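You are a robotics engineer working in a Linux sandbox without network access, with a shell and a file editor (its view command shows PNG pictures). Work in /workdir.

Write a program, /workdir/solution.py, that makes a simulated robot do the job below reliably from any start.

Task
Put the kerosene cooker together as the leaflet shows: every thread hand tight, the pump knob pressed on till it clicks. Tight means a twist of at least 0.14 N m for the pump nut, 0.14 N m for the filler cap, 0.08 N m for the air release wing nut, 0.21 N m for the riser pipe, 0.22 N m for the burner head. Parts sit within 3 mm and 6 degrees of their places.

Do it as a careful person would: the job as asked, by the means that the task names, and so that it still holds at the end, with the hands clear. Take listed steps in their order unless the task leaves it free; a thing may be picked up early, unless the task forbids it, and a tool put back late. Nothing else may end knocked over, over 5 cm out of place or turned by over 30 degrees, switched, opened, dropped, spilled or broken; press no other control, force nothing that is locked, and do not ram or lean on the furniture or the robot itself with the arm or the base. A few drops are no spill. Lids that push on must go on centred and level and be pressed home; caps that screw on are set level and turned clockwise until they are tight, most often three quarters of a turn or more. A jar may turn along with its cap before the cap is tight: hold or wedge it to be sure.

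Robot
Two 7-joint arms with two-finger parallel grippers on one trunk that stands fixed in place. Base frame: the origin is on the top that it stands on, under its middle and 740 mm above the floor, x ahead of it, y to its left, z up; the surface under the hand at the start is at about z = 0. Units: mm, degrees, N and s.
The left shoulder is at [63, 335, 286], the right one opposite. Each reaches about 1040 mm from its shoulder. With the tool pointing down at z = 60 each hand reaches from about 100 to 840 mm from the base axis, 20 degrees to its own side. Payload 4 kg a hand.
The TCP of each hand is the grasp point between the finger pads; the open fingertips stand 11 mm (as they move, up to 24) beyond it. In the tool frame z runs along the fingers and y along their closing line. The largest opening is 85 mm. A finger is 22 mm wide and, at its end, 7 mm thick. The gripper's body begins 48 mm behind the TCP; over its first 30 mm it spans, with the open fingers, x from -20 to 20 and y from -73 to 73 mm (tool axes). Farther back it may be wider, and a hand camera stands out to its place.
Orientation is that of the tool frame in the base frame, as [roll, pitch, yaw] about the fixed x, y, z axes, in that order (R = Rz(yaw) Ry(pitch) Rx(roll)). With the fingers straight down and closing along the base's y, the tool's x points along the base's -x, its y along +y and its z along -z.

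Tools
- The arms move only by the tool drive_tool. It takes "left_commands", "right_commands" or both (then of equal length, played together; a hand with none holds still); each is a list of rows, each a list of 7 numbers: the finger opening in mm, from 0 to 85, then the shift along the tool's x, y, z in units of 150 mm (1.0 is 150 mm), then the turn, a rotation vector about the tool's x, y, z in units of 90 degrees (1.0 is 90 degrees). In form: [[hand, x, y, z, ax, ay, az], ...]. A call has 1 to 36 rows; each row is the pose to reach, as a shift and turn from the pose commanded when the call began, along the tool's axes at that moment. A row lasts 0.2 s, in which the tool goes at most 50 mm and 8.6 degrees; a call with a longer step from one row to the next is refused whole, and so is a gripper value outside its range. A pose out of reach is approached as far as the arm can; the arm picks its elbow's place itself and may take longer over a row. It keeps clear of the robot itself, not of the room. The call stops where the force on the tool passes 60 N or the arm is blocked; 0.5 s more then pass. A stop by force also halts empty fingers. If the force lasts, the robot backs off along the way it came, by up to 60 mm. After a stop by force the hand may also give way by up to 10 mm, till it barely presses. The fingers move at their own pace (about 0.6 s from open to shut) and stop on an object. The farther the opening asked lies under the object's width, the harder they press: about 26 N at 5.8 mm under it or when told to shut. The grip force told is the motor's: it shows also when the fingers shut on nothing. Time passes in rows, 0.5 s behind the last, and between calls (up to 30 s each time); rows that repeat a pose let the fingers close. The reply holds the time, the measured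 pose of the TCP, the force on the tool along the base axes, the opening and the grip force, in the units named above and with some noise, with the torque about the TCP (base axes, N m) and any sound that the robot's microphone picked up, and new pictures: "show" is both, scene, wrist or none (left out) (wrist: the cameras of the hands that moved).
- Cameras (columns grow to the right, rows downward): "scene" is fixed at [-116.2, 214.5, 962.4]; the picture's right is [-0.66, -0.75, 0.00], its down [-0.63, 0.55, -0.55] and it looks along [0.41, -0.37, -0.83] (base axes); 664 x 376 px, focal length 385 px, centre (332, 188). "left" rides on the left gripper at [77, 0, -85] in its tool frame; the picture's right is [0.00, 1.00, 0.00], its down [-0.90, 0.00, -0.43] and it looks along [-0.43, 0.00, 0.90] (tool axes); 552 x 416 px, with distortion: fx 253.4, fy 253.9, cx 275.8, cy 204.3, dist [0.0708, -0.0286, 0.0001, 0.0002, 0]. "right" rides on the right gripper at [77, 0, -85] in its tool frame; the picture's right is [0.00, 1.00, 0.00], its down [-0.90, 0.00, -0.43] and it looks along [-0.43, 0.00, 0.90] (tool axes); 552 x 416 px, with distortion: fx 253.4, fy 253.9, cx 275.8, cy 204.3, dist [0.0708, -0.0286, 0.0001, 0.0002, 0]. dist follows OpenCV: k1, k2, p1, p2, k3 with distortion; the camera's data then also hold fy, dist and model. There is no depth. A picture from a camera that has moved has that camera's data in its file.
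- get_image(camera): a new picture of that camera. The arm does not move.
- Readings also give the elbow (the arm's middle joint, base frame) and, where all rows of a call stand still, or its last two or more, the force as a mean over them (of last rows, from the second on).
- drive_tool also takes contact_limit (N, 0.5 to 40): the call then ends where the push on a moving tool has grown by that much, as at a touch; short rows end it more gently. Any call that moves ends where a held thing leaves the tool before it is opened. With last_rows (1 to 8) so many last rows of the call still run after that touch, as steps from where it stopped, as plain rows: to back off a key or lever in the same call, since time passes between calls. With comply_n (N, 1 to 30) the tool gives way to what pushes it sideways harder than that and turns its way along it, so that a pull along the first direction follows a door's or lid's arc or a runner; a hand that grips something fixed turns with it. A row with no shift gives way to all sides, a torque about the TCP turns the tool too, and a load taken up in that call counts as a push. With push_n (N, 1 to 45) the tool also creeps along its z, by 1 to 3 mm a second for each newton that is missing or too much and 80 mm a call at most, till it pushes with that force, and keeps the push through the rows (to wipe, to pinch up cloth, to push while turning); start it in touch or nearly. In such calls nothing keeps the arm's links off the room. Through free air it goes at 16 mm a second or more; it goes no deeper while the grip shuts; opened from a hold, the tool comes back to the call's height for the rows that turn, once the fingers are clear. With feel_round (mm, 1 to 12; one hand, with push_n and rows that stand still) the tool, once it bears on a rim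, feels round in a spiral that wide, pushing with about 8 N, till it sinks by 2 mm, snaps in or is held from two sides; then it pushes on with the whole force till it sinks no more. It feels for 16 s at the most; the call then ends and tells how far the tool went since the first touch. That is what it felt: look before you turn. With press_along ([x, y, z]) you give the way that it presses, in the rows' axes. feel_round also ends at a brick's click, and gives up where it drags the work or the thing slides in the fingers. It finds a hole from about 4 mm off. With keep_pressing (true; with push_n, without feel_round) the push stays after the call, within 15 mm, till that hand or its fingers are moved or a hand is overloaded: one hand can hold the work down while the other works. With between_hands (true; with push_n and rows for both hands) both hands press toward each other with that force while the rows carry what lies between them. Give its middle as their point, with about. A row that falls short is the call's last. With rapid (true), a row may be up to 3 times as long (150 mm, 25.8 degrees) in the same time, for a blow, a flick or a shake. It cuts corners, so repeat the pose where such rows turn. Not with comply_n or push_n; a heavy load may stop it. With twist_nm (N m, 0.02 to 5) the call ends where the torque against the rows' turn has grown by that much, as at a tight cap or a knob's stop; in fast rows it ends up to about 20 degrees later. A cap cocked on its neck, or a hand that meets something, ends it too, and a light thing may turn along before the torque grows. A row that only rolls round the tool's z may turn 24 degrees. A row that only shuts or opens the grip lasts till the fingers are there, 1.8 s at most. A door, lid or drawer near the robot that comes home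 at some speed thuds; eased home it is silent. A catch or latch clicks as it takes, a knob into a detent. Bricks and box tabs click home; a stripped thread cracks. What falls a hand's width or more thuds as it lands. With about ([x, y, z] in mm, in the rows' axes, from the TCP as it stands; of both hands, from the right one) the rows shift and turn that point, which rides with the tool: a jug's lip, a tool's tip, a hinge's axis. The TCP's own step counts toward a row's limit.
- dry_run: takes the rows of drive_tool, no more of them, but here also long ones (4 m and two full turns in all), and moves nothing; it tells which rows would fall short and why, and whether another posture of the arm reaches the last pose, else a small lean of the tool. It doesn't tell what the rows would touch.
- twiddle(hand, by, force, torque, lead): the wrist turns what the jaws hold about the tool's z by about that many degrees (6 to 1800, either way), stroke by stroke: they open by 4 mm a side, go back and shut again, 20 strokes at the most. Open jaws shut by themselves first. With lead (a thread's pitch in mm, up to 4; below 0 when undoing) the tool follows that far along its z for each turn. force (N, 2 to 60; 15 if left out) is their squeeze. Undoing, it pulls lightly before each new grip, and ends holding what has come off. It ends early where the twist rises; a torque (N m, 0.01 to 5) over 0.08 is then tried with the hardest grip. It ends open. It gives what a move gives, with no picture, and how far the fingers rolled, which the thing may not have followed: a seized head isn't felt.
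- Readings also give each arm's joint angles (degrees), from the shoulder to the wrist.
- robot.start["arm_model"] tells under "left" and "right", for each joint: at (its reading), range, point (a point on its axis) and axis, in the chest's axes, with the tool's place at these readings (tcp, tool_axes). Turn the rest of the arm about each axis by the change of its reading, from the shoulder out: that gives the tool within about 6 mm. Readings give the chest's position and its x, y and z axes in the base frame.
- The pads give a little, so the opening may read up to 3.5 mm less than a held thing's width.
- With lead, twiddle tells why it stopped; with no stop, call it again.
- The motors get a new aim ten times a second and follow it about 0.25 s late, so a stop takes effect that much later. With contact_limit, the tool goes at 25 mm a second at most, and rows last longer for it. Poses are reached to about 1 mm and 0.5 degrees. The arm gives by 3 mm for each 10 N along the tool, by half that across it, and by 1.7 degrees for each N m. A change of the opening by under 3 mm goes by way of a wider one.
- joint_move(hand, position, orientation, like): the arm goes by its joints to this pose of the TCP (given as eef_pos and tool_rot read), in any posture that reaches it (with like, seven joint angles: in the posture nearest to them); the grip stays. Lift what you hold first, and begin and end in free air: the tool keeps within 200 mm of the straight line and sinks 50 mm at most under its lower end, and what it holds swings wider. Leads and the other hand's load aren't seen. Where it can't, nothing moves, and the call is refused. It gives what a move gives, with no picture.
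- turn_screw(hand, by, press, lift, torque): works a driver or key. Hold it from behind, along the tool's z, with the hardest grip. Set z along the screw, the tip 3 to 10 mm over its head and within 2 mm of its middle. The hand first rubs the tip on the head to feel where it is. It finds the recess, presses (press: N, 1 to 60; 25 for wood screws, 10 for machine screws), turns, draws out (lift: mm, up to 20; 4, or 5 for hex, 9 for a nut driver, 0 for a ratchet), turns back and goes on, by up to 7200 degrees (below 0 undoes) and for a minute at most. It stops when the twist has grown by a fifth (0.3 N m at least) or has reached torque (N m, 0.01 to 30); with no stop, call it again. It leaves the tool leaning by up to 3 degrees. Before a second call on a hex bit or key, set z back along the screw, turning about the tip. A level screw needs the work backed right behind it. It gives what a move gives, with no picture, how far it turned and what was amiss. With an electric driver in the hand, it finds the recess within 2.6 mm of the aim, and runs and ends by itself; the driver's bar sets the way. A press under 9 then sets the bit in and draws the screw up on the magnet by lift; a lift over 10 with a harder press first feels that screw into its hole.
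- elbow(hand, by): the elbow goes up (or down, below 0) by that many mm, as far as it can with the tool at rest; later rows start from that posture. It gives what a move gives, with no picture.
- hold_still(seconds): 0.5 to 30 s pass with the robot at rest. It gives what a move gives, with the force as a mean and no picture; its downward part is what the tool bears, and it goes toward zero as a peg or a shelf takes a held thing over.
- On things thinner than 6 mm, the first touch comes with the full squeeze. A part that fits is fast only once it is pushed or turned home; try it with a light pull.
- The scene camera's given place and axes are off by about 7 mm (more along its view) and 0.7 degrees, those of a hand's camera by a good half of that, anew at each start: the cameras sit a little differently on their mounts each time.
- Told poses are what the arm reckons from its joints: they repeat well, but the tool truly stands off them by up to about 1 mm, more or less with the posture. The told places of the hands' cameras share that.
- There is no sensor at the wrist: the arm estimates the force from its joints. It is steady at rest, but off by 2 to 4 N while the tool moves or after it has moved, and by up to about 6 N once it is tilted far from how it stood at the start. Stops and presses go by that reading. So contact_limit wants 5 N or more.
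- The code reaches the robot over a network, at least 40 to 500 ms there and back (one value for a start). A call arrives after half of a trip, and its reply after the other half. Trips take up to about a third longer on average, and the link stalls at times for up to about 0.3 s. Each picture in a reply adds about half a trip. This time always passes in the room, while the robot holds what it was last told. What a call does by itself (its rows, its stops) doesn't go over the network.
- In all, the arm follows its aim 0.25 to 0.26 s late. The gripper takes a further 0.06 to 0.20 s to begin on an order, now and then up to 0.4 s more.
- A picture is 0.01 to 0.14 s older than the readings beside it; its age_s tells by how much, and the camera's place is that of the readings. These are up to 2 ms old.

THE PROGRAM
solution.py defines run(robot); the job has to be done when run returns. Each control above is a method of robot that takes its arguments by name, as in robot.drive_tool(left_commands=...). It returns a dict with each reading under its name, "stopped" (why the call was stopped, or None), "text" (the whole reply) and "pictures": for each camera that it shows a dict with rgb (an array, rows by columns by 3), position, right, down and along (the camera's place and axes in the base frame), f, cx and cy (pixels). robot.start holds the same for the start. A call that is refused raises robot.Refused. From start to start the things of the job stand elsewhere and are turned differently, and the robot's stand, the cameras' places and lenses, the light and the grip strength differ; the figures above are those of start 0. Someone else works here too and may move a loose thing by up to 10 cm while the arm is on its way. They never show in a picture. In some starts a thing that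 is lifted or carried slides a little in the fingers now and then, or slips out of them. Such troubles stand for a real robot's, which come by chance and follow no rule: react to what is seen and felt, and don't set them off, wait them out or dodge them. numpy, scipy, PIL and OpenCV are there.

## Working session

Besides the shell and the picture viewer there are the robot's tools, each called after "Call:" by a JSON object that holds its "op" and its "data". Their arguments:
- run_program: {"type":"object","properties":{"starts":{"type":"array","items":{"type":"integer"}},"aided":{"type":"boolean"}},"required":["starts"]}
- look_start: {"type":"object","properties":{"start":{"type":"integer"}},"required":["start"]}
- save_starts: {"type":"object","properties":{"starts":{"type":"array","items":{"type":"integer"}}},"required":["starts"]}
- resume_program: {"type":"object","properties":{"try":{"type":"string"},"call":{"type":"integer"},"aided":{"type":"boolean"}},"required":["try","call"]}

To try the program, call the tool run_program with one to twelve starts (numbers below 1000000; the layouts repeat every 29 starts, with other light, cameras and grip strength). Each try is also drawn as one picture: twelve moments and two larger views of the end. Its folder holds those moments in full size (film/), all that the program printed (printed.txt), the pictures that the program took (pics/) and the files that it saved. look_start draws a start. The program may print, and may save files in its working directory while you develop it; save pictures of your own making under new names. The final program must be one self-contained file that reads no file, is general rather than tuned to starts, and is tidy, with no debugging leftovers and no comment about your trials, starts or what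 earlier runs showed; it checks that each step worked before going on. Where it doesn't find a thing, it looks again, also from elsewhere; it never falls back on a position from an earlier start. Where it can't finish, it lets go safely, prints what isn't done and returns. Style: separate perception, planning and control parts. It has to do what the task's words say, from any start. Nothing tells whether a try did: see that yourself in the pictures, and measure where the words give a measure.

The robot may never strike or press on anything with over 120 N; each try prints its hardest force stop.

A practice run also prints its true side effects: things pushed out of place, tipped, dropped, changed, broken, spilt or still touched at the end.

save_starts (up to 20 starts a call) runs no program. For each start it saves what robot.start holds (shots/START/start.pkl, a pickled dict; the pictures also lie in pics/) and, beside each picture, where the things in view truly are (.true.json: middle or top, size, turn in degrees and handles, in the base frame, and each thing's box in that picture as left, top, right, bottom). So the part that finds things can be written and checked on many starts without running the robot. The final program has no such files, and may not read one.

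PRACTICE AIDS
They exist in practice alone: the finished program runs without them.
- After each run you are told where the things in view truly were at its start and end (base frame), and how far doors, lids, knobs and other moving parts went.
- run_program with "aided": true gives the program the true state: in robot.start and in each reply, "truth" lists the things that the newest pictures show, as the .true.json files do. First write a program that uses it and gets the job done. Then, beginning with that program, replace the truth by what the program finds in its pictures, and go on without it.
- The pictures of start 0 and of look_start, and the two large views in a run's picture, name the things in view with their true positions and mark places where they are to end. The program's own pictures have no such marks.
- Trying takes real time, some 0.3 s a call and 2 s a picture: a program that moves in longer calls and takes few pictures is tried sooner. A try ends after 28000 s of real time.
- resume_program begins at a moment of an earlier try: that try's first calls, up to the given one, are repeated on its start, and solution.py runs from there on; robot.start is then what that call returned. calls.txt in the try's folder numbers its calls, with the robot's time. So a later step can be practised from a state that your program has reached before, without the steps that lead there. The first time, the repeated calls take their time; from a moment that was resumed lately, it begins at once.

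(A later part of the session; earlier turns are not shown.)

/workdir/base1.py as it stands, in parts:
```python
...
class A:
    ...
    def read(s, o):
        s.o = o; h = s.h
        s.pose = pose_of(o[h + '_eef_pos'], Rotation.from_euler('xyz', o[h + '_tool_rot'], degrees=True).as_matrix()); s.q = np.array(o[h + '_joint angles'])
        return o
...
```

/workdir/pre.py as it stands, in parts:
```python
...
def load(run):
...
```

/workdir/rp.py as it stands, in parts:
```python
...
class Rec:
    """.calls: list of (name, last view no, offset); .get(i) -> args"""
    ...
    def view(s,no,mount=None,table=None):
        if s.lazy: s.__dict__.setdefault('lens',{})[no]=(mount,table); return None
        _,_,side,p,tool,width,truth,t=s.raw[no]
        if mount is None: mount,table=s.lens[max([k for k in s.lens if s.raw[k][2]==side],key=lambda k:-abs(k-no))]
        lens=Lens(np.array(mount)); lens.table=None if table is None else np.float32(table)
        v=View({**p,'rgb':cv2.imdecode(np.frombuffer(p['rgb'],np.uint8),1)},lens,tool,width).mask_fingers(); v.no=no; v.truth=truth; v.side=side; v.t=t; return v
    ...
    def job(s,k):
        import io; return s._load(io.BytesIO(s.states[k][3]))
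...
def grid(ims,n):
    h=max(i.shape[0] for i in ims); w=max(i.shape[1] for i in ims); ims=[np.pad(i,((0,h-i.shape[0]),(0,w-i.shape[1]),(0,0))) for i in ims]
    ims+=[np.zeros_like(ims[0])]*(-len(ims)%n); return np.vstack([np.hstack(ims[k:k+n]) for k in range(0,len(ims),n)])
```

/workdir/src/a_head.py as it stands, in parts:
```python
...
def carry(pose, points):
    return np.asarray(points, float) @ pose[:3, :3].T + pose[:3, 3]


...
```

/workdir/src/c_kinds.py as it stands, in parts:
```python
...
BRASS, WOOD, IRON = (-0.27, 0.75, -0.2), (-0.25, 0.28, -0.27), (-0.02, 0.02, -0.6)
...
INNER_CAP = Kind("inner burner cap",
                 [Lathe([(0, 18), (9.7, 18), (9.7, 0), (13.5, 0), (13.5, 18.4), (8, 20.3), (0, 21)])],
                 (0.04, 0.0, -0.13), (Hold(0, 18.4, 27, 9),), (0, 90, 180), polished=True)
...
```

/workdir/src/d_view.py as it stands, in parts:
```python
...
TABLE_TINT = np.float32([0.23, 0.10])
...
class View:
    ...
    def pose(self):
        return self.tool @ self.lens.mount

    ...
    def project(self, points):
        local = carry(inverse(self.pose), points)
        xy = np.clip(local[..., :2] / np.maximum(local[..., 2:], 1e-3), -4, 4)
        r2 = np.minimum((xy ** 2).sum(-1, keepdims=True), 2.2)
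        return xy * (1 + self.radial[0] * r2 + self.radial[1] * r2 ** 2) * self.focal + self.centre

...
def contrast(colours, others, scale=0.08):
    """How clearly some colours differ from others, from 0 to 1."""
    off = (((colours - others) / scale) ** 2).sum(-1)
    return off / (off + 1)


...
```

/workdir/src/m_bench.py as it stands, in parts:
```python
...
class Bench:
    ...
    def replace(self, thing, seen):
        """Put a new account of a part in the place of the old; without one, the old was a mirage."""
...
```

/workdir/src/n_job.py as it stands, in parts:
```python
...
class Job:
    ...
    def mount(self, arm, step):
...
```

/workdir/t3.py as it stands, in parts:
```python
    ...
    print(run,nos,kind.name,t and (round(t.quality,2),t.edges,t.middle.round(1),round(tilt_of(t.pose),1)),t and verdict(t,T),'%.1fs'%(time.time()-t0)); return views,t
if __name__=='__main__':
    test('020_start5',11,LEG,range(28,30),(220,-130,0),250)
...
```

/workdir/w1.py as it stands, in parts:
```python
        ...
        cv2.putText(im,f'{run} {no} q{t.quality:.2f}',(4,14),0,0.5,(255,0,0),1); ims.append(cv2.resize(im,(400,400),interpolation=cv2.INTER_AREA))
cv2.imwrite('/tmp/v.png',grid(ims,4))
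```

```bash
cd /workdir; cat > c8.py <<'EOF'
exec(open('rp.py').read())
import glob,sys
rows=[r for f in sorted(glob.glob('tmp/c7_*.pkl')) for r in pickle.load(open(f,'rb'))]
def crop(R,b,no,pose,k=6,h=30):
    v=R.view(no,b.arms[R.raw[no][2]=='right'].lens.mount.tolist(),b.arms[R.raw[no][2]=='right'].lens.table.tolist())
    c=v.project(carry(pose,INNER_CAP.middle)[None])[0]; d=np.linalg.norm(v.eye-pose[:3,3]); h=max(16,int(253*32/d)); k=200/(2*h)
    M=np.float32([[k,0,-(c[0]-h)*k],[0,k,-(c[1]-h)*k]])
    raw=cv2.imdecode(np.frombuffer(R.raw[no][3]['rgb'],np.uint8),1)
    return cv2.warpAffine(raw,M,(200,200),flags=cv2.INTER_CUBIC)[...,::-1].copy()
if __name__=='__main__':
    ims=[]
    for run in sorted({r['run'] for r in rows}):
        R=Rec(run); b=R.job(0).bench; got=[]
        for tag,n in (('far',2),('near',2)):
            pos=[r for r in rows if r['run']==run and r['tag']==tag and r['d']<4 and r['dt']<15]
            seen=[]
            for r in sorted(pos,key=lambda r:-r['edge']):
                for no in r['nos']:
                    if no not in seen and len(seen)<n:
                        seen.append(no); im=crop(R,b,no,r['pose']); cv2.putText(im,f"{run[-3:]} {no} e{r['edge']:.2f}",(2,12),0,0.45,(0,255,255),1); got.append(im)
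        ims+=got+[np.zeros((200,200,3),np.uint8)]*(4-len(got))
    cv2.imwrite('/tmp/v.png',grid(ims,8))
EOF
python c8.py
```

```text
(no output)
```

View /tmp/v.png

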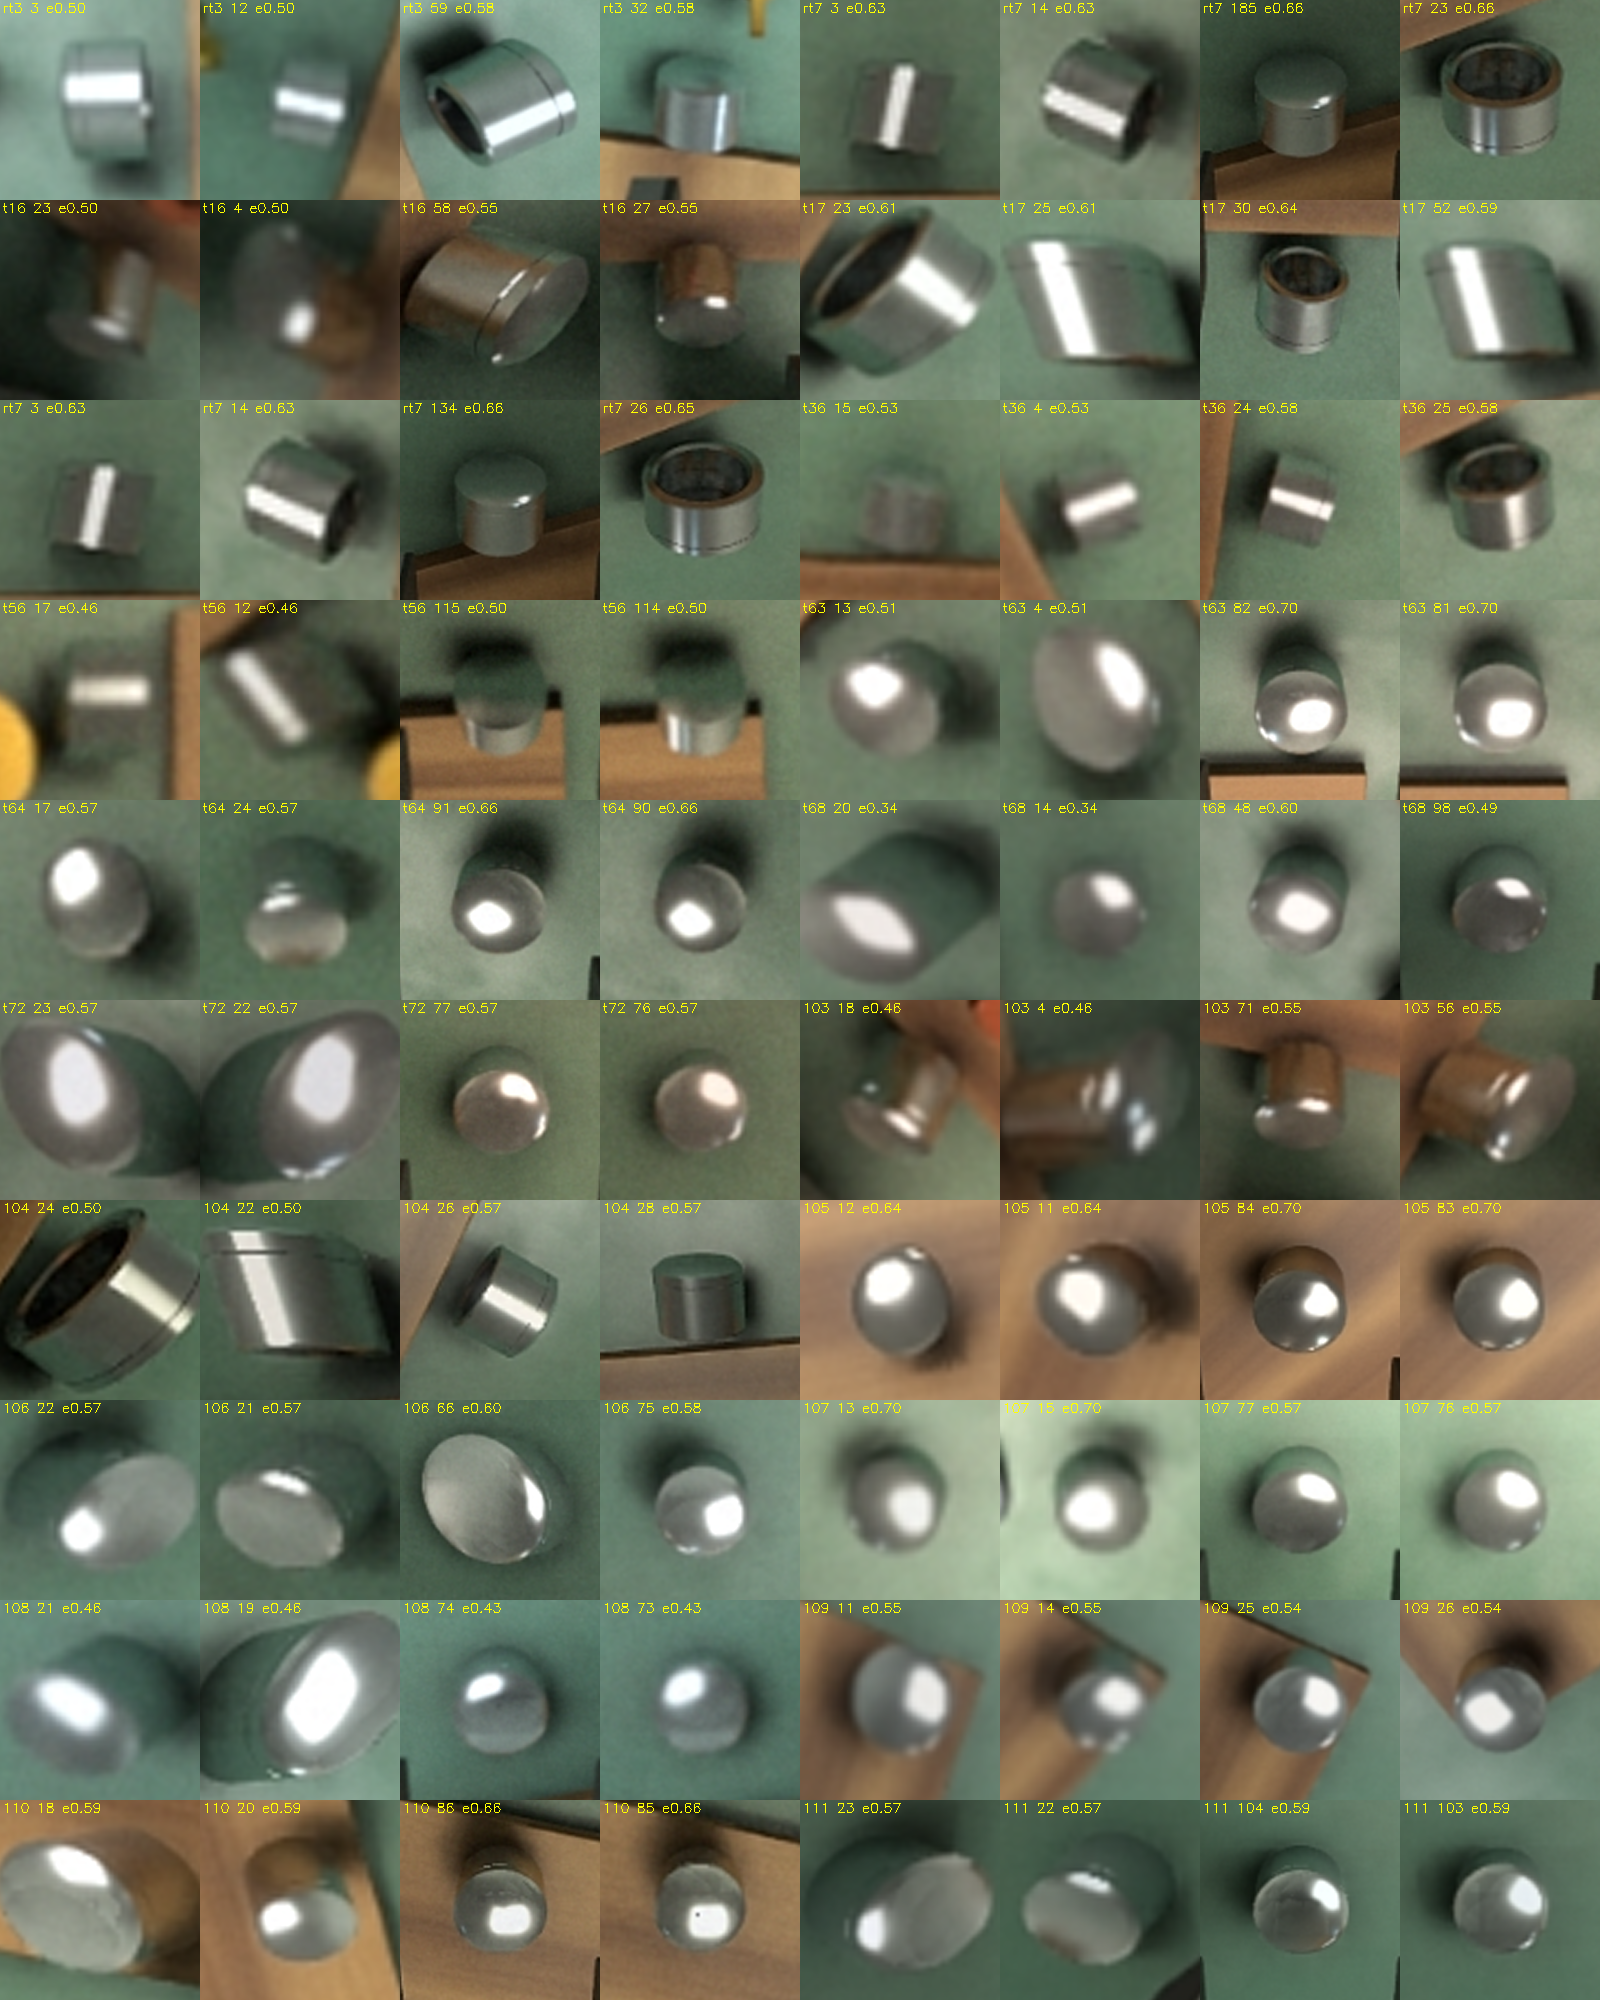

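```bash
cd /workdir; cat > c9.py <<'EOF'
exec(open('pre.py').read())
import glob,sys
rows=[r for f in sorted(glob.glob('tmp/c7_*.pkl')) for r in pickle.load(open(f,'rb'))]
def feats(s):
    ins,up,facing,halo,dist,inner=s
    ok=ins[:,4]>0.5; hal=halo[halo[:,4]>0.5]
    mir=ins[(up>0.25)]
    if len(mir)<3 or len(halo)<3: return None
    g=np.median(halo[:,:3],axis=0)
    grey=np.exp(-0.5*(np.linalg.norm(mir[:,:2],axis=1)/0.16)**2)
    grey2=np.exp(-0.5*(np.linalg.norm(mir[:,:2],axis=1)/0.11)**2)
    tc=contrast(mir[:,:2],g[:2]); fc=contrast(mir[:,:3],g,(0.08,0.08,0.3))
    clutter=np.minimum(contrast(halo[:,:2],g[:2]),contrast(halo[:,:2],WOOD[:2])+0.1).mean()
    # foreign colours round it: neither table nor wood (any depth)
    def off(c,t):
        t=np.array(t); d=np.clip(c@t/(t@t),0.3,1.5); return np.linalg.norm(c-d[:,None]*t,axis=1)
    foreign=lambda c:(lambda o:o**2/(o**2+0.1**2))(np.minimum(off(c,TABLE_TINT),off(c,WOOD[:2])))
    hi=np.percentile(mir[:,2],97)-np.percentile(halo[:,2],75)
    glint=np.percentile(mir[:,2],97)-np.median(mir[:,2])
    return dict(old=(grey*tc).mean()-clutter,grey=grey.mean(),grey2=grey2.mean(),gtc=(grey*tc).mean(),gfc=(grey*fc).mean(),clutter=clutter,
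        foreign=foreign(halo[:,:2]).mean(),infor=foreign(ins[:,:2])[np.linalg.norm(ins[:,:2],axis=1)>0.12].sum()/len(ins),hi=hi,glint=glint,shade=np.median(mir[:,2]),
        halogrey=np.exp(-0.5*(np.linalg.norm(halo[:,:2],axis=1)/0.08)**2).mean(),halodark=(halo[:,2]<-0.7).mean(),hvar=np.std(halo[:,2]),
        dark=(mir[:,2]<-0.8).mean())
for r in rows:
    f=[x for x in map(feats,r['s']) if x]; r['f']={k:np.mean([x[k] for x in f]) for k in f[0]} if f else None
rows=[r for r in rows if r['f']]
pos=[r for r in rows if r['d']<4 and r['dt']<15]; neg=[r for r in rows if r['d']>30]
if __name__=='__main__':
    print(len(pos),len(neg),len({r['run'] for r in rows}))
    hard=[r for r in neg if r['edge']>0.38]; print(len(hard))
    P=lambda a:np.percentile(a,[2,10,50,90,98]).round(2)
    print('edge',P([r['edge'] for r in pos]),P([r['edge'] for r in neg]))
    for k in pos[0]['f']:
        a=np.array([r['f'][k] for r in pos]); b=np.array([r['f'][k] for r in hard]); print(f'{k:9}',P(a),P(b),'auc %.2f'%(a[:,None]>b).mean())
EOF
python c9.py
```

```text
196 1325 20
211
edge [0.34 0.39 0.51 0.63 0.68] [0.22 0.24 0.31 0.4  0.51]
old       [0.25 0.35 0.56 0.74 0.81] [-0.43 -0.24  0.18  0.37  0.67] auc 0.94
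grey      [0.87 0.9  0.94 0.97 0.98] [0.   0.11 0.81 0.97 0.98] auc 0.76
grey2     [0.77 0.82 0.88 0.93 0.96] [0.   0.02 0.72 0.93 0.96] auc 0.76
gtc       [0.52 0.64 0.8  0.87 0.9 ] [0.   0.09 0.6  0.79 0.84] auc 0.86
gfc       [0.63 0.7  0.81 0.89 0.9 ] [0.   0.1  0.64 0.84 0.9 ] auc 0.83
clutter   [0.04 0.07 0.19 0.46 0.54] [0.08 0.18 0.38 0.56 0.64] auc 0.22
foreign   [0.01 0.01 0.07 0.18 0.22] [0.02 0.08 0.13 0.27 0.42] auc 0.24
infor     [0.01 0.01 0.04 0.08 0.16] [0.   0.   0.04 0.64 0.9 ] auc 0.49
hi        [-0.06  0.19  0.67  0.86  0.94] [-0.31 -0.07  0.16  0.75  1.22] auc 0.80
glint     [0.05 0.17 0.71 0.91 0.99] [0.03 0.05 0.18 0.81 1.11] auc 0.79
shade     [-0.42 -0.29 -0.09  0.12  0.29] [-0.9  -0.55 -0.09  0.54  0.62] auc 0.46
halogrey  [0.   0.01 0.06 0.35 0.55] [0.02 0.05 0.2  0.46 0.54] auc 0.24
halodark  [0.   0.02 0.15 0.28 0.38] [0.   0.   0.06 0.29 0.54] auc 0.65
hvar      [0.13 0.19 0.33 0.49 0.58] [0.1  0.13 0.27 0.46 0.55] auc 0.61
dark      [0.   0.   0.   0.05 0.36] [0.   0.   0.   0.35 0.51] auc 0.11
```

```bash
cd /workdir; cat > c10.py <<'EOF'
exec(open('c9.py').read().replace("__name__=='__main__'","0"))
exec(open('rp.py').read().split('\n',2)[2])
exec(open('c8.py').read().split('\n',3)[3].split("if __name__")[0])
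old=lambda r:r['edge']*np.clip(0.2+1.35*r['f']['old'],0.2,1.15)
simple=lambda r:r['edge']*r['f']['grey2']*(1-r['f']['dark'])
ims=[]; seen=[]; Rs={}
for r in sorted(neg,key=lambda r:-simple(r)):
    key=(r['run'],tuple((r['mid']/25).round()[:2]),r['tag'])
    if key in seen: continue
    seen.append(key)
    if r['run'] not in Rs: R=Rec(r['run']); Rs[r['run']]=R,R.job(0).bench
    R,b=Rs[r['run']]; im=crop(R,b,r['nos'][0],r['pose']); f=r['f']
    cv2.putText(im,f"{r['run'][-3:]} {r['tag']} e{r['edge']:.2f} o{old(r):.2f}",(2,12),0,0.45,(0,255,255),1)
    cv2.putText(im,f"{r['mid'][:2].round()} t{r['tilt']:.0f}",(2,178),0,0.45,(0,255,255),1)
    cv2.putText(im,f"c{f['clutter']:.2f} g{f['glint']:.2f} h{f['hi']:.2f}",(2,194),0,0.45,(0,255,255),1); ims.append(im)
    if len(ims)==56: break
cv2.imwrite('/tmp/v.png',grid(ims,8))
EOF
python c10.py
```

```text
(no output)
```

View /tmp/v.png

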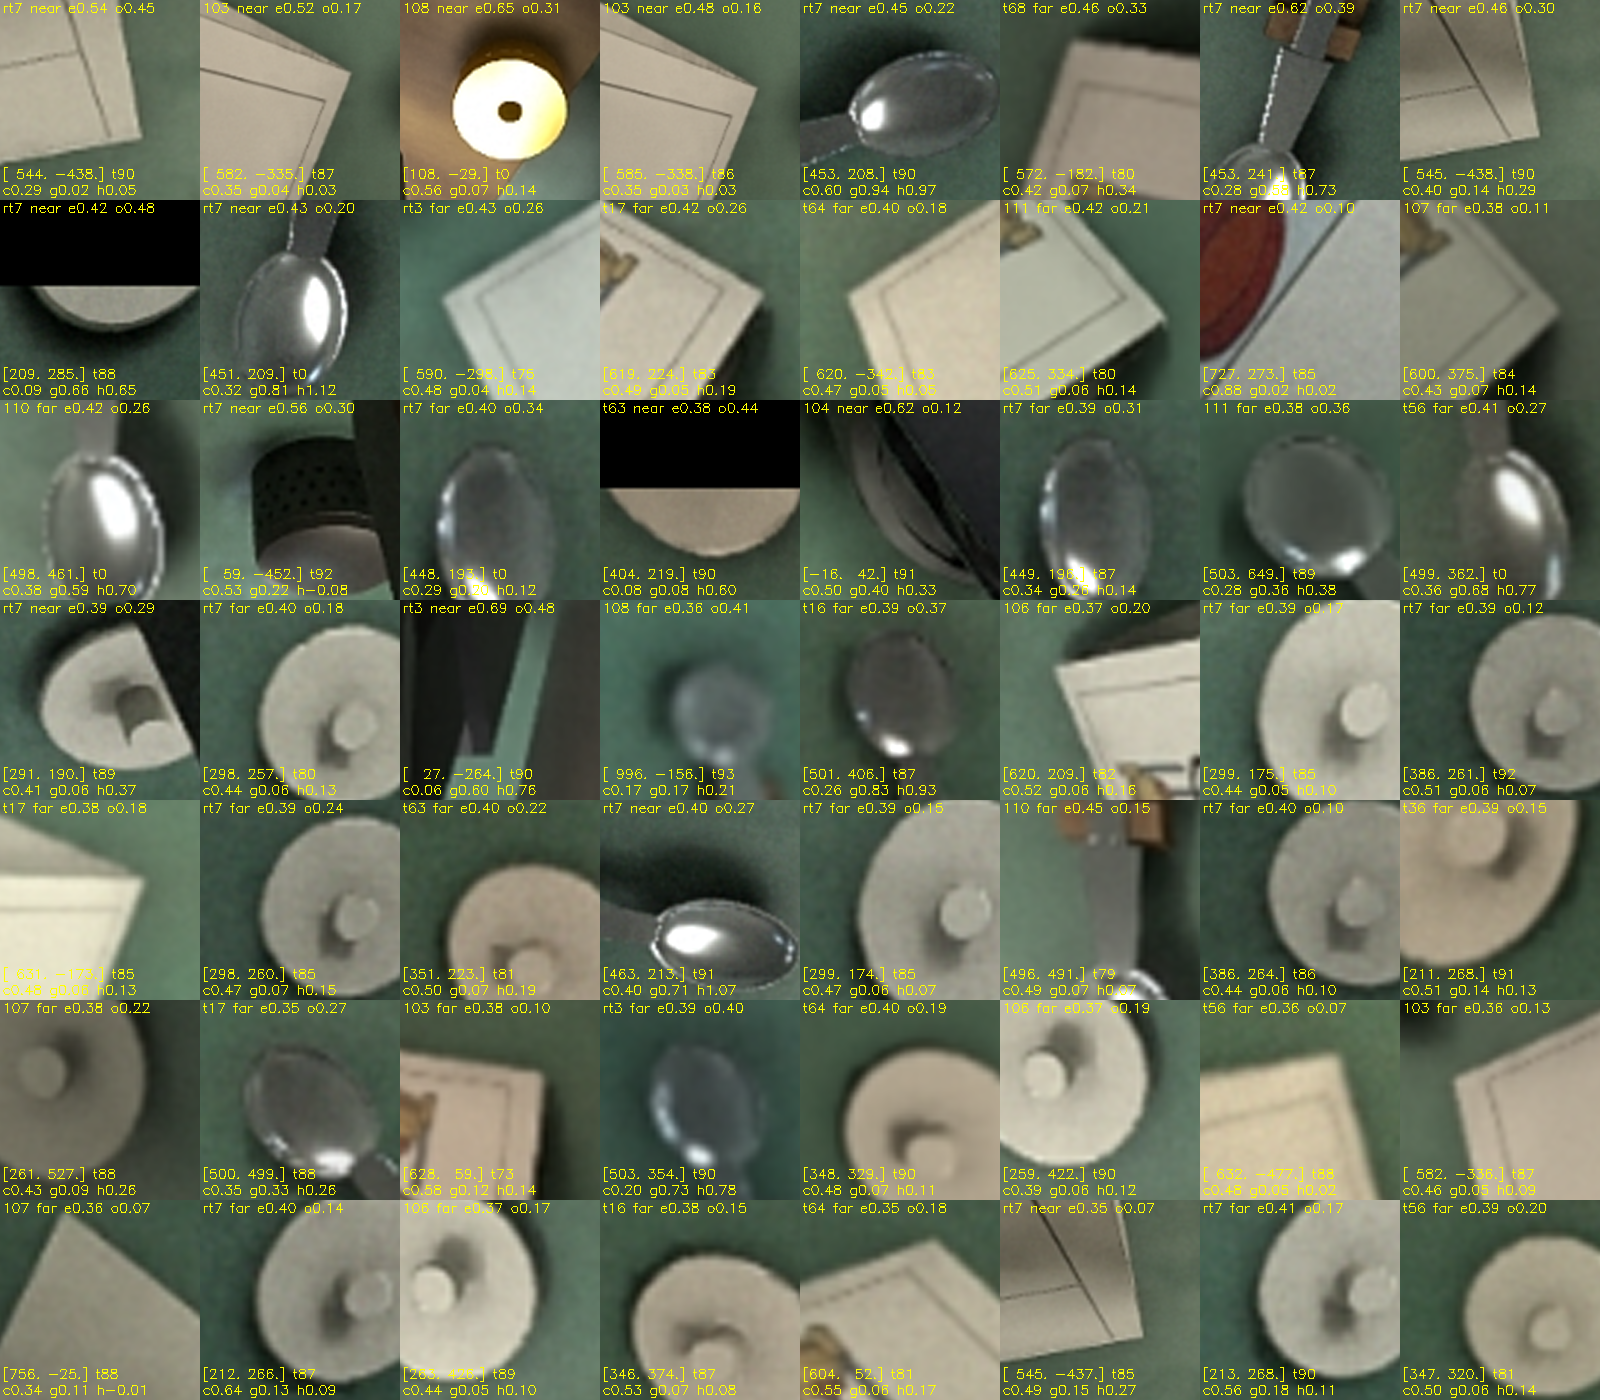

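```bash
cd /workdir; cat > c11.py <<'EOF'
exec(open('pre.py').read())
import glob,sys
from scipy.optimize import minimize
rows=[r for f in sorted(glob.glob('tmp/c7_*.pkl')) for r in pickle.load(open(f,'rb'))]
def feats(s):
    ins,up,facing,halo,dist,inner=s
    mir=ins[(up>0.25)&(ins[:,4]>0.5)]; halo=halo[halo[:,4]>0.5]
    if len(mir)<5 or len(halo)<4: return None
    g=np.median(halo[:,:3],axis=0)
    grey=np.exp(-0.5*(np.linalg.norm(mir[:,:2],axis=1)/0.16)**2)
    tc=contrast(mir[:,:2],g[:2]); fc=contrast(mir[:,:3],g,(0.08,0.08,0.3))
    clutter=np.minimum(contrast(halo[:,:2],g[:2]),contrast(halo[:,:2],WOOD[:2])+0.1).mean()
    m=np.median(mir[:,:3],axis=0)
    # the surroundings look like the part itself: it is a piece of something larger
    same=(1-contrast(halo[:,:3],m,(0.06,0.06,0.2))).mean()
    glint=np.percentile(mir[:,2],97)-m[2]; gmax=mir[:,2].max()-m[2]
    return dict(old=(grey*tc).mean()-clutter,grey=grey.mean(),gtc=(grey*tc).mean(),gfc=(grey*fc).mean(),clutter=clutter,same=same,glint=min(glint,0.5),gmax=min(gmax,0.5),
        std=min(mir[:,2].std(),0.2),shade=abs(m[2]+0.1),white=(mir[:,3]>235).mean())
for r in rows:
    f=[x for x in map(feats,r['s']) if x]; r['f']={k:np.mean([x[k] for x in f]) for k in f[0]} if f else None
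rows=[r for r in rows if r['f']]
best={}
for r in rows:
    if r['d']<4 and r['dt']<15:
        k=(r['run'],r['tag'],tuple(r['nos']))
        if k not in best or r['edge']>best[k]['edge']: best[k]=r
pos=list(best.values()); neg=[r for r in rows if r['d']>30]
print(len(pos),len(neg),len({r['run'] for r in rows}))
P=lambda a,q=[0,5,20,50,90]:np.percentile(a,q).round(2)
def Q(rs,keys,w): return np.array([r['edge'] for r in rs])*np.clip(w[0]+np.array([[r['f'][k] for k in keys] for r in rs])@w[1:],0.2,1.15)
def report(keys,w):
    a,b=Q(pos,keys,w),Q(neg,keys,w); print(keys,np.round(w,2),'pos',P(a),'<.4: %d'%(a<.4).sum(),'neg',P(b,[50,90,97,99,100]),'>.33: %d >.4: %d'%((b>.33).sum(),(b>.4).sum()))
report(['old'],np.array([.2,1.35]))
for keys in (['gtc','clutter'],['gtc','clutter','glint'],['gfc','clutter','glint'],['grey','same','glint'],['grey','same','gmax'],['grey','same','std'],['gfc','same','glint'],['gfc','same'],['grey','same'],['grey','same','glint','shade'],['grey','same','glint','clutter'],['gtc','same','glint','clutter','shade']):
    E=[np.array([r['edge'] for r in rs]) for rs in (pos,neg)]; F=[np.array([[r['f'][k] for k in keys] for r in rs]) for rs in (pos,neg)]
    def loss(w):
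        a,b=(e*np.clip(w[0]+f@w[1:],0.2,1.15) for e,f in zip(E,F))
        return (np.maximum(0,0.52-a)**2).mean()+3*(np.maximum(0,b-0.24)**2).mean()
    w=min((minimize(loss,np.r_[s,[{'clutter':-1,'same':-1,'shade':-.3}.get(k,.6) for k in keys]],method='Nelder-Mead',options=dict(maxiter=3000)) for s in (0,0.3)),key=lambda o:o.fun)
    print('%.4f'%w.fun,end=' '); report(keys,w.x)
EOF
python c11.py
```

```text
181 1453 22
['old'] [0.2  1.35] pos [0.26 0.29 0.4  0.51 0.64] <.4: 37 neg [0.11 0.24 0.31 0.38 0.79] >.33: 29 >.4: 10
0.0083 ['gtc', 'clutter'] [ 0.22  1.34 -1.02] pos [0.32 0.37 0.45 0.54 0.66] <.4: 19 neg [0.16 0.29 0.35 0.41 0.79] >.33: 66 >.4: 19
0.0074 ['gtc', 'clutter', 'glint'] [ 0.03  1.22 -0.72  0.48] pos [0.28 0.36 0.45 0.54 0.65] <.4: 18 neg [0.14 0.28 0.34 0.38 0.7 ] >.33: 59 >.4: 12
0.0079 ['gfc', 'clutter', 'glint'] [-0.16  1.46 -0.79  0.42] pos [0.3  0.36 0.44 0.54 0.65] <.4: 17 neg [0.14 0.28 0.35 0.39 0.7 ] >.33: 66 >.4: 11
0.0066 ['grey', 'same', 'glint'] [-0.94  2.15 -2.58  0.46] pos [0.33 0.39 0.46 0.55 0.67] <.4: 14 neg [0.08 0.25 0.34 0.41 0.62] >.33: 54 >.4: 21
0.0067 ['grey', 'same', 'gmax'] [-0.93  2.12 -2.62  0.49] pos [0.32 0.38 0.46 0.55 0.67] <.4: 14 neg [0.08 0.26 0.34 0.41 0.63] >.33: 56 >.4: 19
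0.0068 ['grey', 'same', 'std'] [-1.33  2.5  -2.53  1.36] pos [0.34 0.38 0.46 0.55 0.67] <.4: 14 neg [0.1  0.26 0.34 0.42 0.64] >.33: 58 >.4: 22
0.0087 ['gfc', 'same', 'glint'] [ 0.12  0.97 -1.5   0.6 ] pos [0.28 0.37 0.44 0.54 0.66] <.4: 17 neg [0.14 0.28 0.35 0.42 0.59] >.33: 69 >.4: 20
0.0106 ['gfc', 'same'] [ 0.29  1.02 -1.44] pos [0.31 0.37 0.42 0.52 0.63] <.4: 27 neg [0.18 0.3  0.36 0.42 0.73] >.33: 83 >.4: 22
0.0072 ['grey', 'same'] [-1.01  2.4  -2.42] pos [0.33 0.38 0.45 0.54 0.65] <.4: 17 neg [0.11 0.28 0.34 0.4  0.65] >.33: 59 >.4: 17
0.0052 ['grey', 'same', 'glint', 'shade'] [-0.84  2.29 -3.25  0.43 -0.8 ] pos [0.32 0.39 0.47 0.56 0.68] <.4: 13 neg [0.07 0.26 0.32 0.38 0.56] >.33: 34 >.4: 9
0.0046 ['grey', 'same', 'glint', 'clutter'] [-0.6   2.5  -3.92  0.28 -1.4 ] pos [0.38 0.41 0.48 0.57 0.72] <.4: 7 neg [0.06 0.22 0.31 0.39 0.79] >.33: 35 >.4: 14
0.0056 ['gtc', 'same', 'glint', 'clutter', 'shade'] [ 0.61  1.22 -2.63  0.57 -1.19 -0.6 ] pos [0.3  0.4  0.47 0.57 0.71] <.4: 12 neg [0.07 0.26 0.33 0.39 0.79] >.33: 46 >.4: 14
```

```bash
cd /workdir; cat > c12.py <<'EOF'
src=open('c11.py').read().split("report(['old']")[0]
src=src.replace("ins,up,facing,halo,dist,inner=s","ins,up,facing,halo,dist=s[:5]")
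exec(src)
def mk(w):
    return lambda r:r['edge']*np.clip(w[0]*r['f']['grey']**2*(1-w[1]*r['f']['same'])*(1-w[2]*r['f']['clutter'])*(1+w[3]*r['f']['glint'])*(1-w[4]*r['f']['shade']),0.2,1.15)
keys=['grey','same','glint','clutter','shade']
E=[np.array([r['edge'] for r in rs]) for rs in (pos,neg)]; F=[np.array([[r['f'][k] for k in keys] for r in rs]) for rs in (pos,neg)]
def show(name,fn,w0):
    def loss(w):
        a,b=(e*np.clip(fn(w,f.T),0.2,1.15) for e,f in zip(E,F)); return (np.maximum(0,0.52-a)**2).mean()+3*(np.maximum(0,b-0.24)**2).mean()
    o=minimize(loss,w0,method='Nelder-Mead',options=dict(maxiter=4000)); a,b=(e*np.clip(fn(o.x,f.T),0.2,1.15) for e,f in zip(E,F))
    print(name,'%.4f'%o.fun,o.x.round(2),'pos',P(a),'<.4: %d'%(a<.4).sum(),'neg',P(b,[50,90,97,99,100]),'>.33: %d >.4: %d'%((b>.33).sum(),(b>.4).sum())); return a,b
show('lin5',lambda w,f:w[0]+w[1:]@f,[-.6,2.4,-3.5,.3,-1.2,-.4])
a,b=show('lin4',lambda w,f:w[0]+w[1:]@f[:4],[-.6,2.4,-3.5,.3,-1.2])
show('mul',lambda w,f:w[0]*f[0]**2*(1-w[1]*f[1])*(1+w[2]*f[2])*(1-w[3]*f[3]),[1.4,2,.5,.8])
show('mul1',lambda w,f:w[0]*f[0]*(1-w[1]*f[1]+w[2]*f[2]-w[3]*f[3]),[1.4,2,.5,.8])
for q,r in sorted(zip(b,neg),key=lambda e:-e[0])[:24]: print('N %.2f'%q,r['run'],r['tag'],r['nos'],r['mid'].round(),round(r['tilt']),'e%.2f n%d'%(r['edge'],r['n']),{k:round(float(r['f'][k]),2) for k in keys})
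for q,r in sorted(zip(a,pos),key=lambda e:e[0])[:14]: print('P %.2f'%q,r['run'],r['tag'],r['nos'],r['mid'].round(),round(r['tilt']),'e%.2f n%d'%(r['edge'],r['n']),{k:round(float(r['f'][k]),2) for k in keys})
EOF
python c12.py; ls tmp/c7* | wc -l; pgrep -f c7.py
```

```text
203 1570 24
lin5 0.0041 [-0.58  2.57 -4.28  0.32 -1.16 -0.77] pos [0.35 0.41 0.47 0.58 0.72] <.4: 9 neg [0.06 0.23 0.3  0.35 0.79] >.33: 28 >.4: 9
lin4 0.0047 [-0.57  2.41 -3.78  0.31 -1.32] pos [0.35 0.4  0.46 0.57 0.71] <.4: 10 neg [0.06 0.21 0.31 0.39 0.79] >.33: 37 >.4: 13
mul 0.0052 [1.6  2.22 0.45 0.73] pos [0.35 0.4  0.46 0.57 0.69] <.4: 11 neg [0.09 0.25 0.31 0.38 0.72] >.33: 38 >.4: 9
mul1 0.0052 [1.67 2.28 0.24 0.76] pos [0.35 0.4  0.46 0.57 0.71] <.4: 11 neg [0.07 0.23 0.32 0.39 0.79] >.33: 40 >.4: 14
N 0.79 025_start111 near [66] [ 171. -224.   22.] 82 e0.68 n85 {'grey': 0.88, 'same': 0.06, 'glint': 0.03, 'clutter': 0.05, 'shade': 0.23}
N 0.53 025_start104 near [25] [-13.  40.  14.] 92 e0.58 n77 {'grey': 0.96, 'same': 0.11, 'glint': 0.44, 'clutter': 0.39, 'shade': 0.62}
N 0.48 020_start7 near [77] [209. 285.  14.] 88 e0.42 n46 {'grey': 0.95, 'same': 0.03, 'glint': 0.03, 'clutter': 0.07, 'shade': 0.74}
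N 0.47 025_start104 near [25] [-16.  42.  14.] 91 e0.62 n76 {'grey': 0.96, 'same': 0.12, 'glint': 0.4, 'clutter': 0.5, 'shade': 0.56}
N 0.46 020_start7 near [77] [206. 286.  14.] 87 e0.40 n47 {'grey': 0.87, 'same': 0.03, 'glint': 0.03, 'clutter': 0.08, 'shade': 0.75}
N 0.44 020_start7 near [90] [454. 207.  14.] 90 e0.39 n119 {'grey': 0.95, 'same': 0.12, 'glint': 0.5, 'clutter': 0.24, 'shade': 0.5}
N 0.44 024_start63 near [41] [404. 219.  13.] 90 e0.38 n71 {'grey': 0.96, 'same': 0.04, 'glint': 0.06, 'clutter': 0.07, 'shade': 0.54}
N 0.42 020_start7 near [77] [207. 282.  13.] 90 e0.43 n72 {'grey': 0.76, 'same': 0.03, 'glint': 0.07, 'clutter': 0.15, 'shade': 0.69}
N 0.42 020_start7 near [94] [453. 241.  14.] 87 e0.62 n114 {'grey': 0.86, 'same': 0.16, 'glint': 0.5, 'clutter': 0.28, 'shade': 0.08}
N 0.41 025_start108 far [9, 6, 8, 11] [ 996. -156.   14.] 93 e0.36 n84 {'grey': 0.98, 'same': 0.11, 'glint': 0.22, 'clutter': 0.17, 'shade': 0.02}
N 0.41 020_start7 near [77] [205. 282.  10.] 0 e0.39 n33 {'grey': 0.74, 'same': 0.04, 'glint': 0.24, 'clutter': 0.06, 'shade': 0.54}
N 0.40 019_start7 near [115] [464. 216.  13.] 88 e0.35 n64 {'grey': 0.94, 'same': 0.05, 'glint': 0.5, 'clutter': 0.28, 'shade': 0.68}
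N 0.40 019_start3 far [9, 8, 0] [503. 354.  13.] 90 e0.39 n87 {'grey': 0.93, 'same': 0.14, 'glint': 0.5, 'clutter': 0.2, 'shade': 0.06}
N 0.40 025_start108 far [9, 6, 8, 11] [ 996. -155.   14.] 89 e0.35 n80 {'grey': 0.98, 'same': 0.12, 'glint': 0.21, 'clutter': 0.2, 'shade': 0.01}
N 0.39 020_start7 near [90] [451. 209.  10.] 0 e0.43 n69 {'grey': 0.96, 'same': 0.15, 'glint': 0.5, 'clutter': 0.32, 'shade': 0.34}
N 0.39 020_start16 far [7, 16, 8, 9] [501. 406.  13.] 87 e0.39 n126 {'grey': 0.95, 'same': 0.14, 'glint': 0.5, 'clutter': 0.26, 'shade': 0.03}
N 0.39 025_start106 near [32] [-33.  53.  14.] 84 e0.50 n52 {'grey': 0.87, 'same': 0.14, 'glint': 0.26, 'clutter': 0.23, 'shade': 0.4}
N 0.38 019_start7 near [134] [453. 212.  13.] 89 e0.38 n105 {'grey': 0.97, 'same': 0.09, 'glint': 0.5, 'clutter': 0.44, 'shade': 0.36}
N 0.38 019_start7 near [115] [462. 219.  14.] 89 e0.33 n67 {'grey': 0.95, 'same': 0.09, 'glint': 0.5, 'clutter': 0.26, 'shade': 0.36}
N 0.38 025_start108 far [9, 6, 8, 11] [ 996. -160.   14.] 94 e0.37 n91 {'grey': 0.95, 'same': 0.14, 'glint': 0.15, 'clutter': 0.15, 'shade': 0.06}
N 0.37 025_start100 near [142, 141] [  23. -359.   13.] 88 e0.38 n213 {'grey': 0.9, 'same': 0.13, 'glint': 0.32, 'clutter': 0.18, 'shade': 0.32}
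N 0.37 019_start7 near [115] [468. 212.  14.] 90 e0.32 n66 {'grey': 0.96, 'same': 0.1, 'glint': 0.5, 'clutter': 0.26, 'shade': 0.41}
N 0.37 025_start111 far [14, 0, 18, 16] [503. 649.  14.] 89 e0.38 n124 {'grey': 0.97, 'same': 0.14, 'glint': 0.36, 'clutter': 0.28, 'shade': 0.05}
N 0.37 022_start36 near [37, 36] [41. 13. 13.] 91 e0.50 n121 {'grey': 0.95, 'same': 0.07, 'glint': 0.5, 'clutter': 0.67, 'shade': 0.28}
P 0.35 025_start101 near [25] [ 235. -191.   10.] 0 e0.31 n59 {'grey': 0.93, 'same': 0.08, 'glint': 0.5, 'clutter': 0.14, 'shade': 0.04}
P 0.38 020_start17 near [77] [ 192. -151.   13.] 89 e0.33 n64 {'grey': 0.96, 'same': 0.04, 'glint': 0.13, 'clutter': 0.27, 'shade': 0.38}
P 0.38 024_start56 near [115] [ 476. -530.   13.] 90 e0.48 n78 {'grey': 0.95, 'same': 0.03, 'glint': 0.04, 'clutter': 0.62, 'shade': 0.3}
P 0.38 024_start56 near [113] [ 478. -531.   14.] 87 e0.38 n120 {'grey': 0.96, 'same': 0.11, 'glint': 0.04, 'clutter': 0.25, 'shade': 0.0}
P 0.39 025_start101 near [26] [ 236. -191.   10.] 0 e0.34 n80 {'grey': 0.93, 'same': 0.06, 'glint': 0.5, 'clutter': 0.15, 'shade': 0.04}
P 0.39 019_start3 near [112] [ 278. -583.   13.] 88 e0.34 n72 {'grey': 0.97, 'same': 0.08, 'glint': 0.11, 'clutter': 0.24, 'shade': 0.04}
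P 0.39 024_start68 far [20, 14, 5, 3] [  89. -577.   10.] 0 e0.34 n148 {'grey': 0.9, 'same': 0.08, 'glint': 0.5, 'clutter': 0.03, 'shade': 0.1}
P 0.39 024_start63 near [55] [ 508. -638.   10.] 0 e0.52 n61 {'grey': 0.94, 'same': 0.24, 'glint': 0.5, 'clutter': 0.14, 'shade': 0.0}
P 0.40 024_start56 near [100] [ 478. -531.   14.] 88 e0.38 n118 {'grey': 0.96, 'same': 0.1, 'glint': 0.05, 'clutter': 0.24, 'shade': 0.02}
P 0.40 020_start17 near [78, 77] [ 191. -152.   14.] 90 e0.35 n155 {'grey': 0.98, 'same': 0.03, 'glint': 0.1, 'clutter': 0.4, 'shade': 0.45}
P 0.40 024_start68 near [69] [  88. -575.   10.] 0 e0.35 n58 {'grey': 0.95, 'same': 0.05, 'glint': 0.5, 'clutter': 0.16, 'shade': 0.07}
P 0.40 024_start63 near [37] [ 508. -638.   10.] 0 e0.59 n66 {'grey': 0.93, 'same': 0.25, 'glint': 0.5, 'clutter': 0.16, 'shade': 0.0}
P 0.41 024_start56 near [112] [ 476. -530.   14.] 92 e0.45 n78 {'grey': 0.87, 'same': 0.1, 'glint': 0.5, 'clutter': 0.31, 'shade': 0.03}
P 0.41 024_start56 near [114] [ 478. -530.   14.] 90 e0.44 n65 {'grey': 0.91, 'same': 0.04, 'glint': 0.27, 'clutter': 0.45, 'shade': 0.27}
24
24273
24274
```

```bash
cd /workdir; cat >> c12.py <<'EOF'
print()
show('noglint',lambda w,f:w[0]+w[1:]@f[[0,1,3,4]],[-.6,2.4,-3.5,-1.2,-.5])
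show('fixed',lambda w,f:w[0]+w[1]*(f[0]-1.6*f[1]-0.5*f[3]-0.3*f[4]),[-.5,2.5])
show('fixed2',lambda w,f:w[0]+w[1]*(f[0]-1.5*f[1]-0.5*f[3]-0.3*f[4]+0.2*f[2]),[-.5,2.5])
EOF
python c12.py | tail -n 3
```

```text
noglint 0.0042 [-0.64  2.82 -4.3  -1.32 -0.72] pos [0.35 0.42 0.47 0.58 0.71] <.4: 8 neg [0.06 0.23 0.31 0.36 0.79] >.33: 31 >.4: 11
fixed 0.0042 [-0.5  2.7] pos [0.35 0.41 0.47 0.58 0.71] <.4: 8 neg [0.06 0.23 0.31 0.36 0.79] >.33: 27 >.4: 11
fixed2 0.0043 [-0.51  2.29] pos [0.31 0.4  0.47 0.58 0.71] <.4: 11 neg [0.06 0.23 0.3  0.35 0.76] >.33: 27 >.4: 8
```

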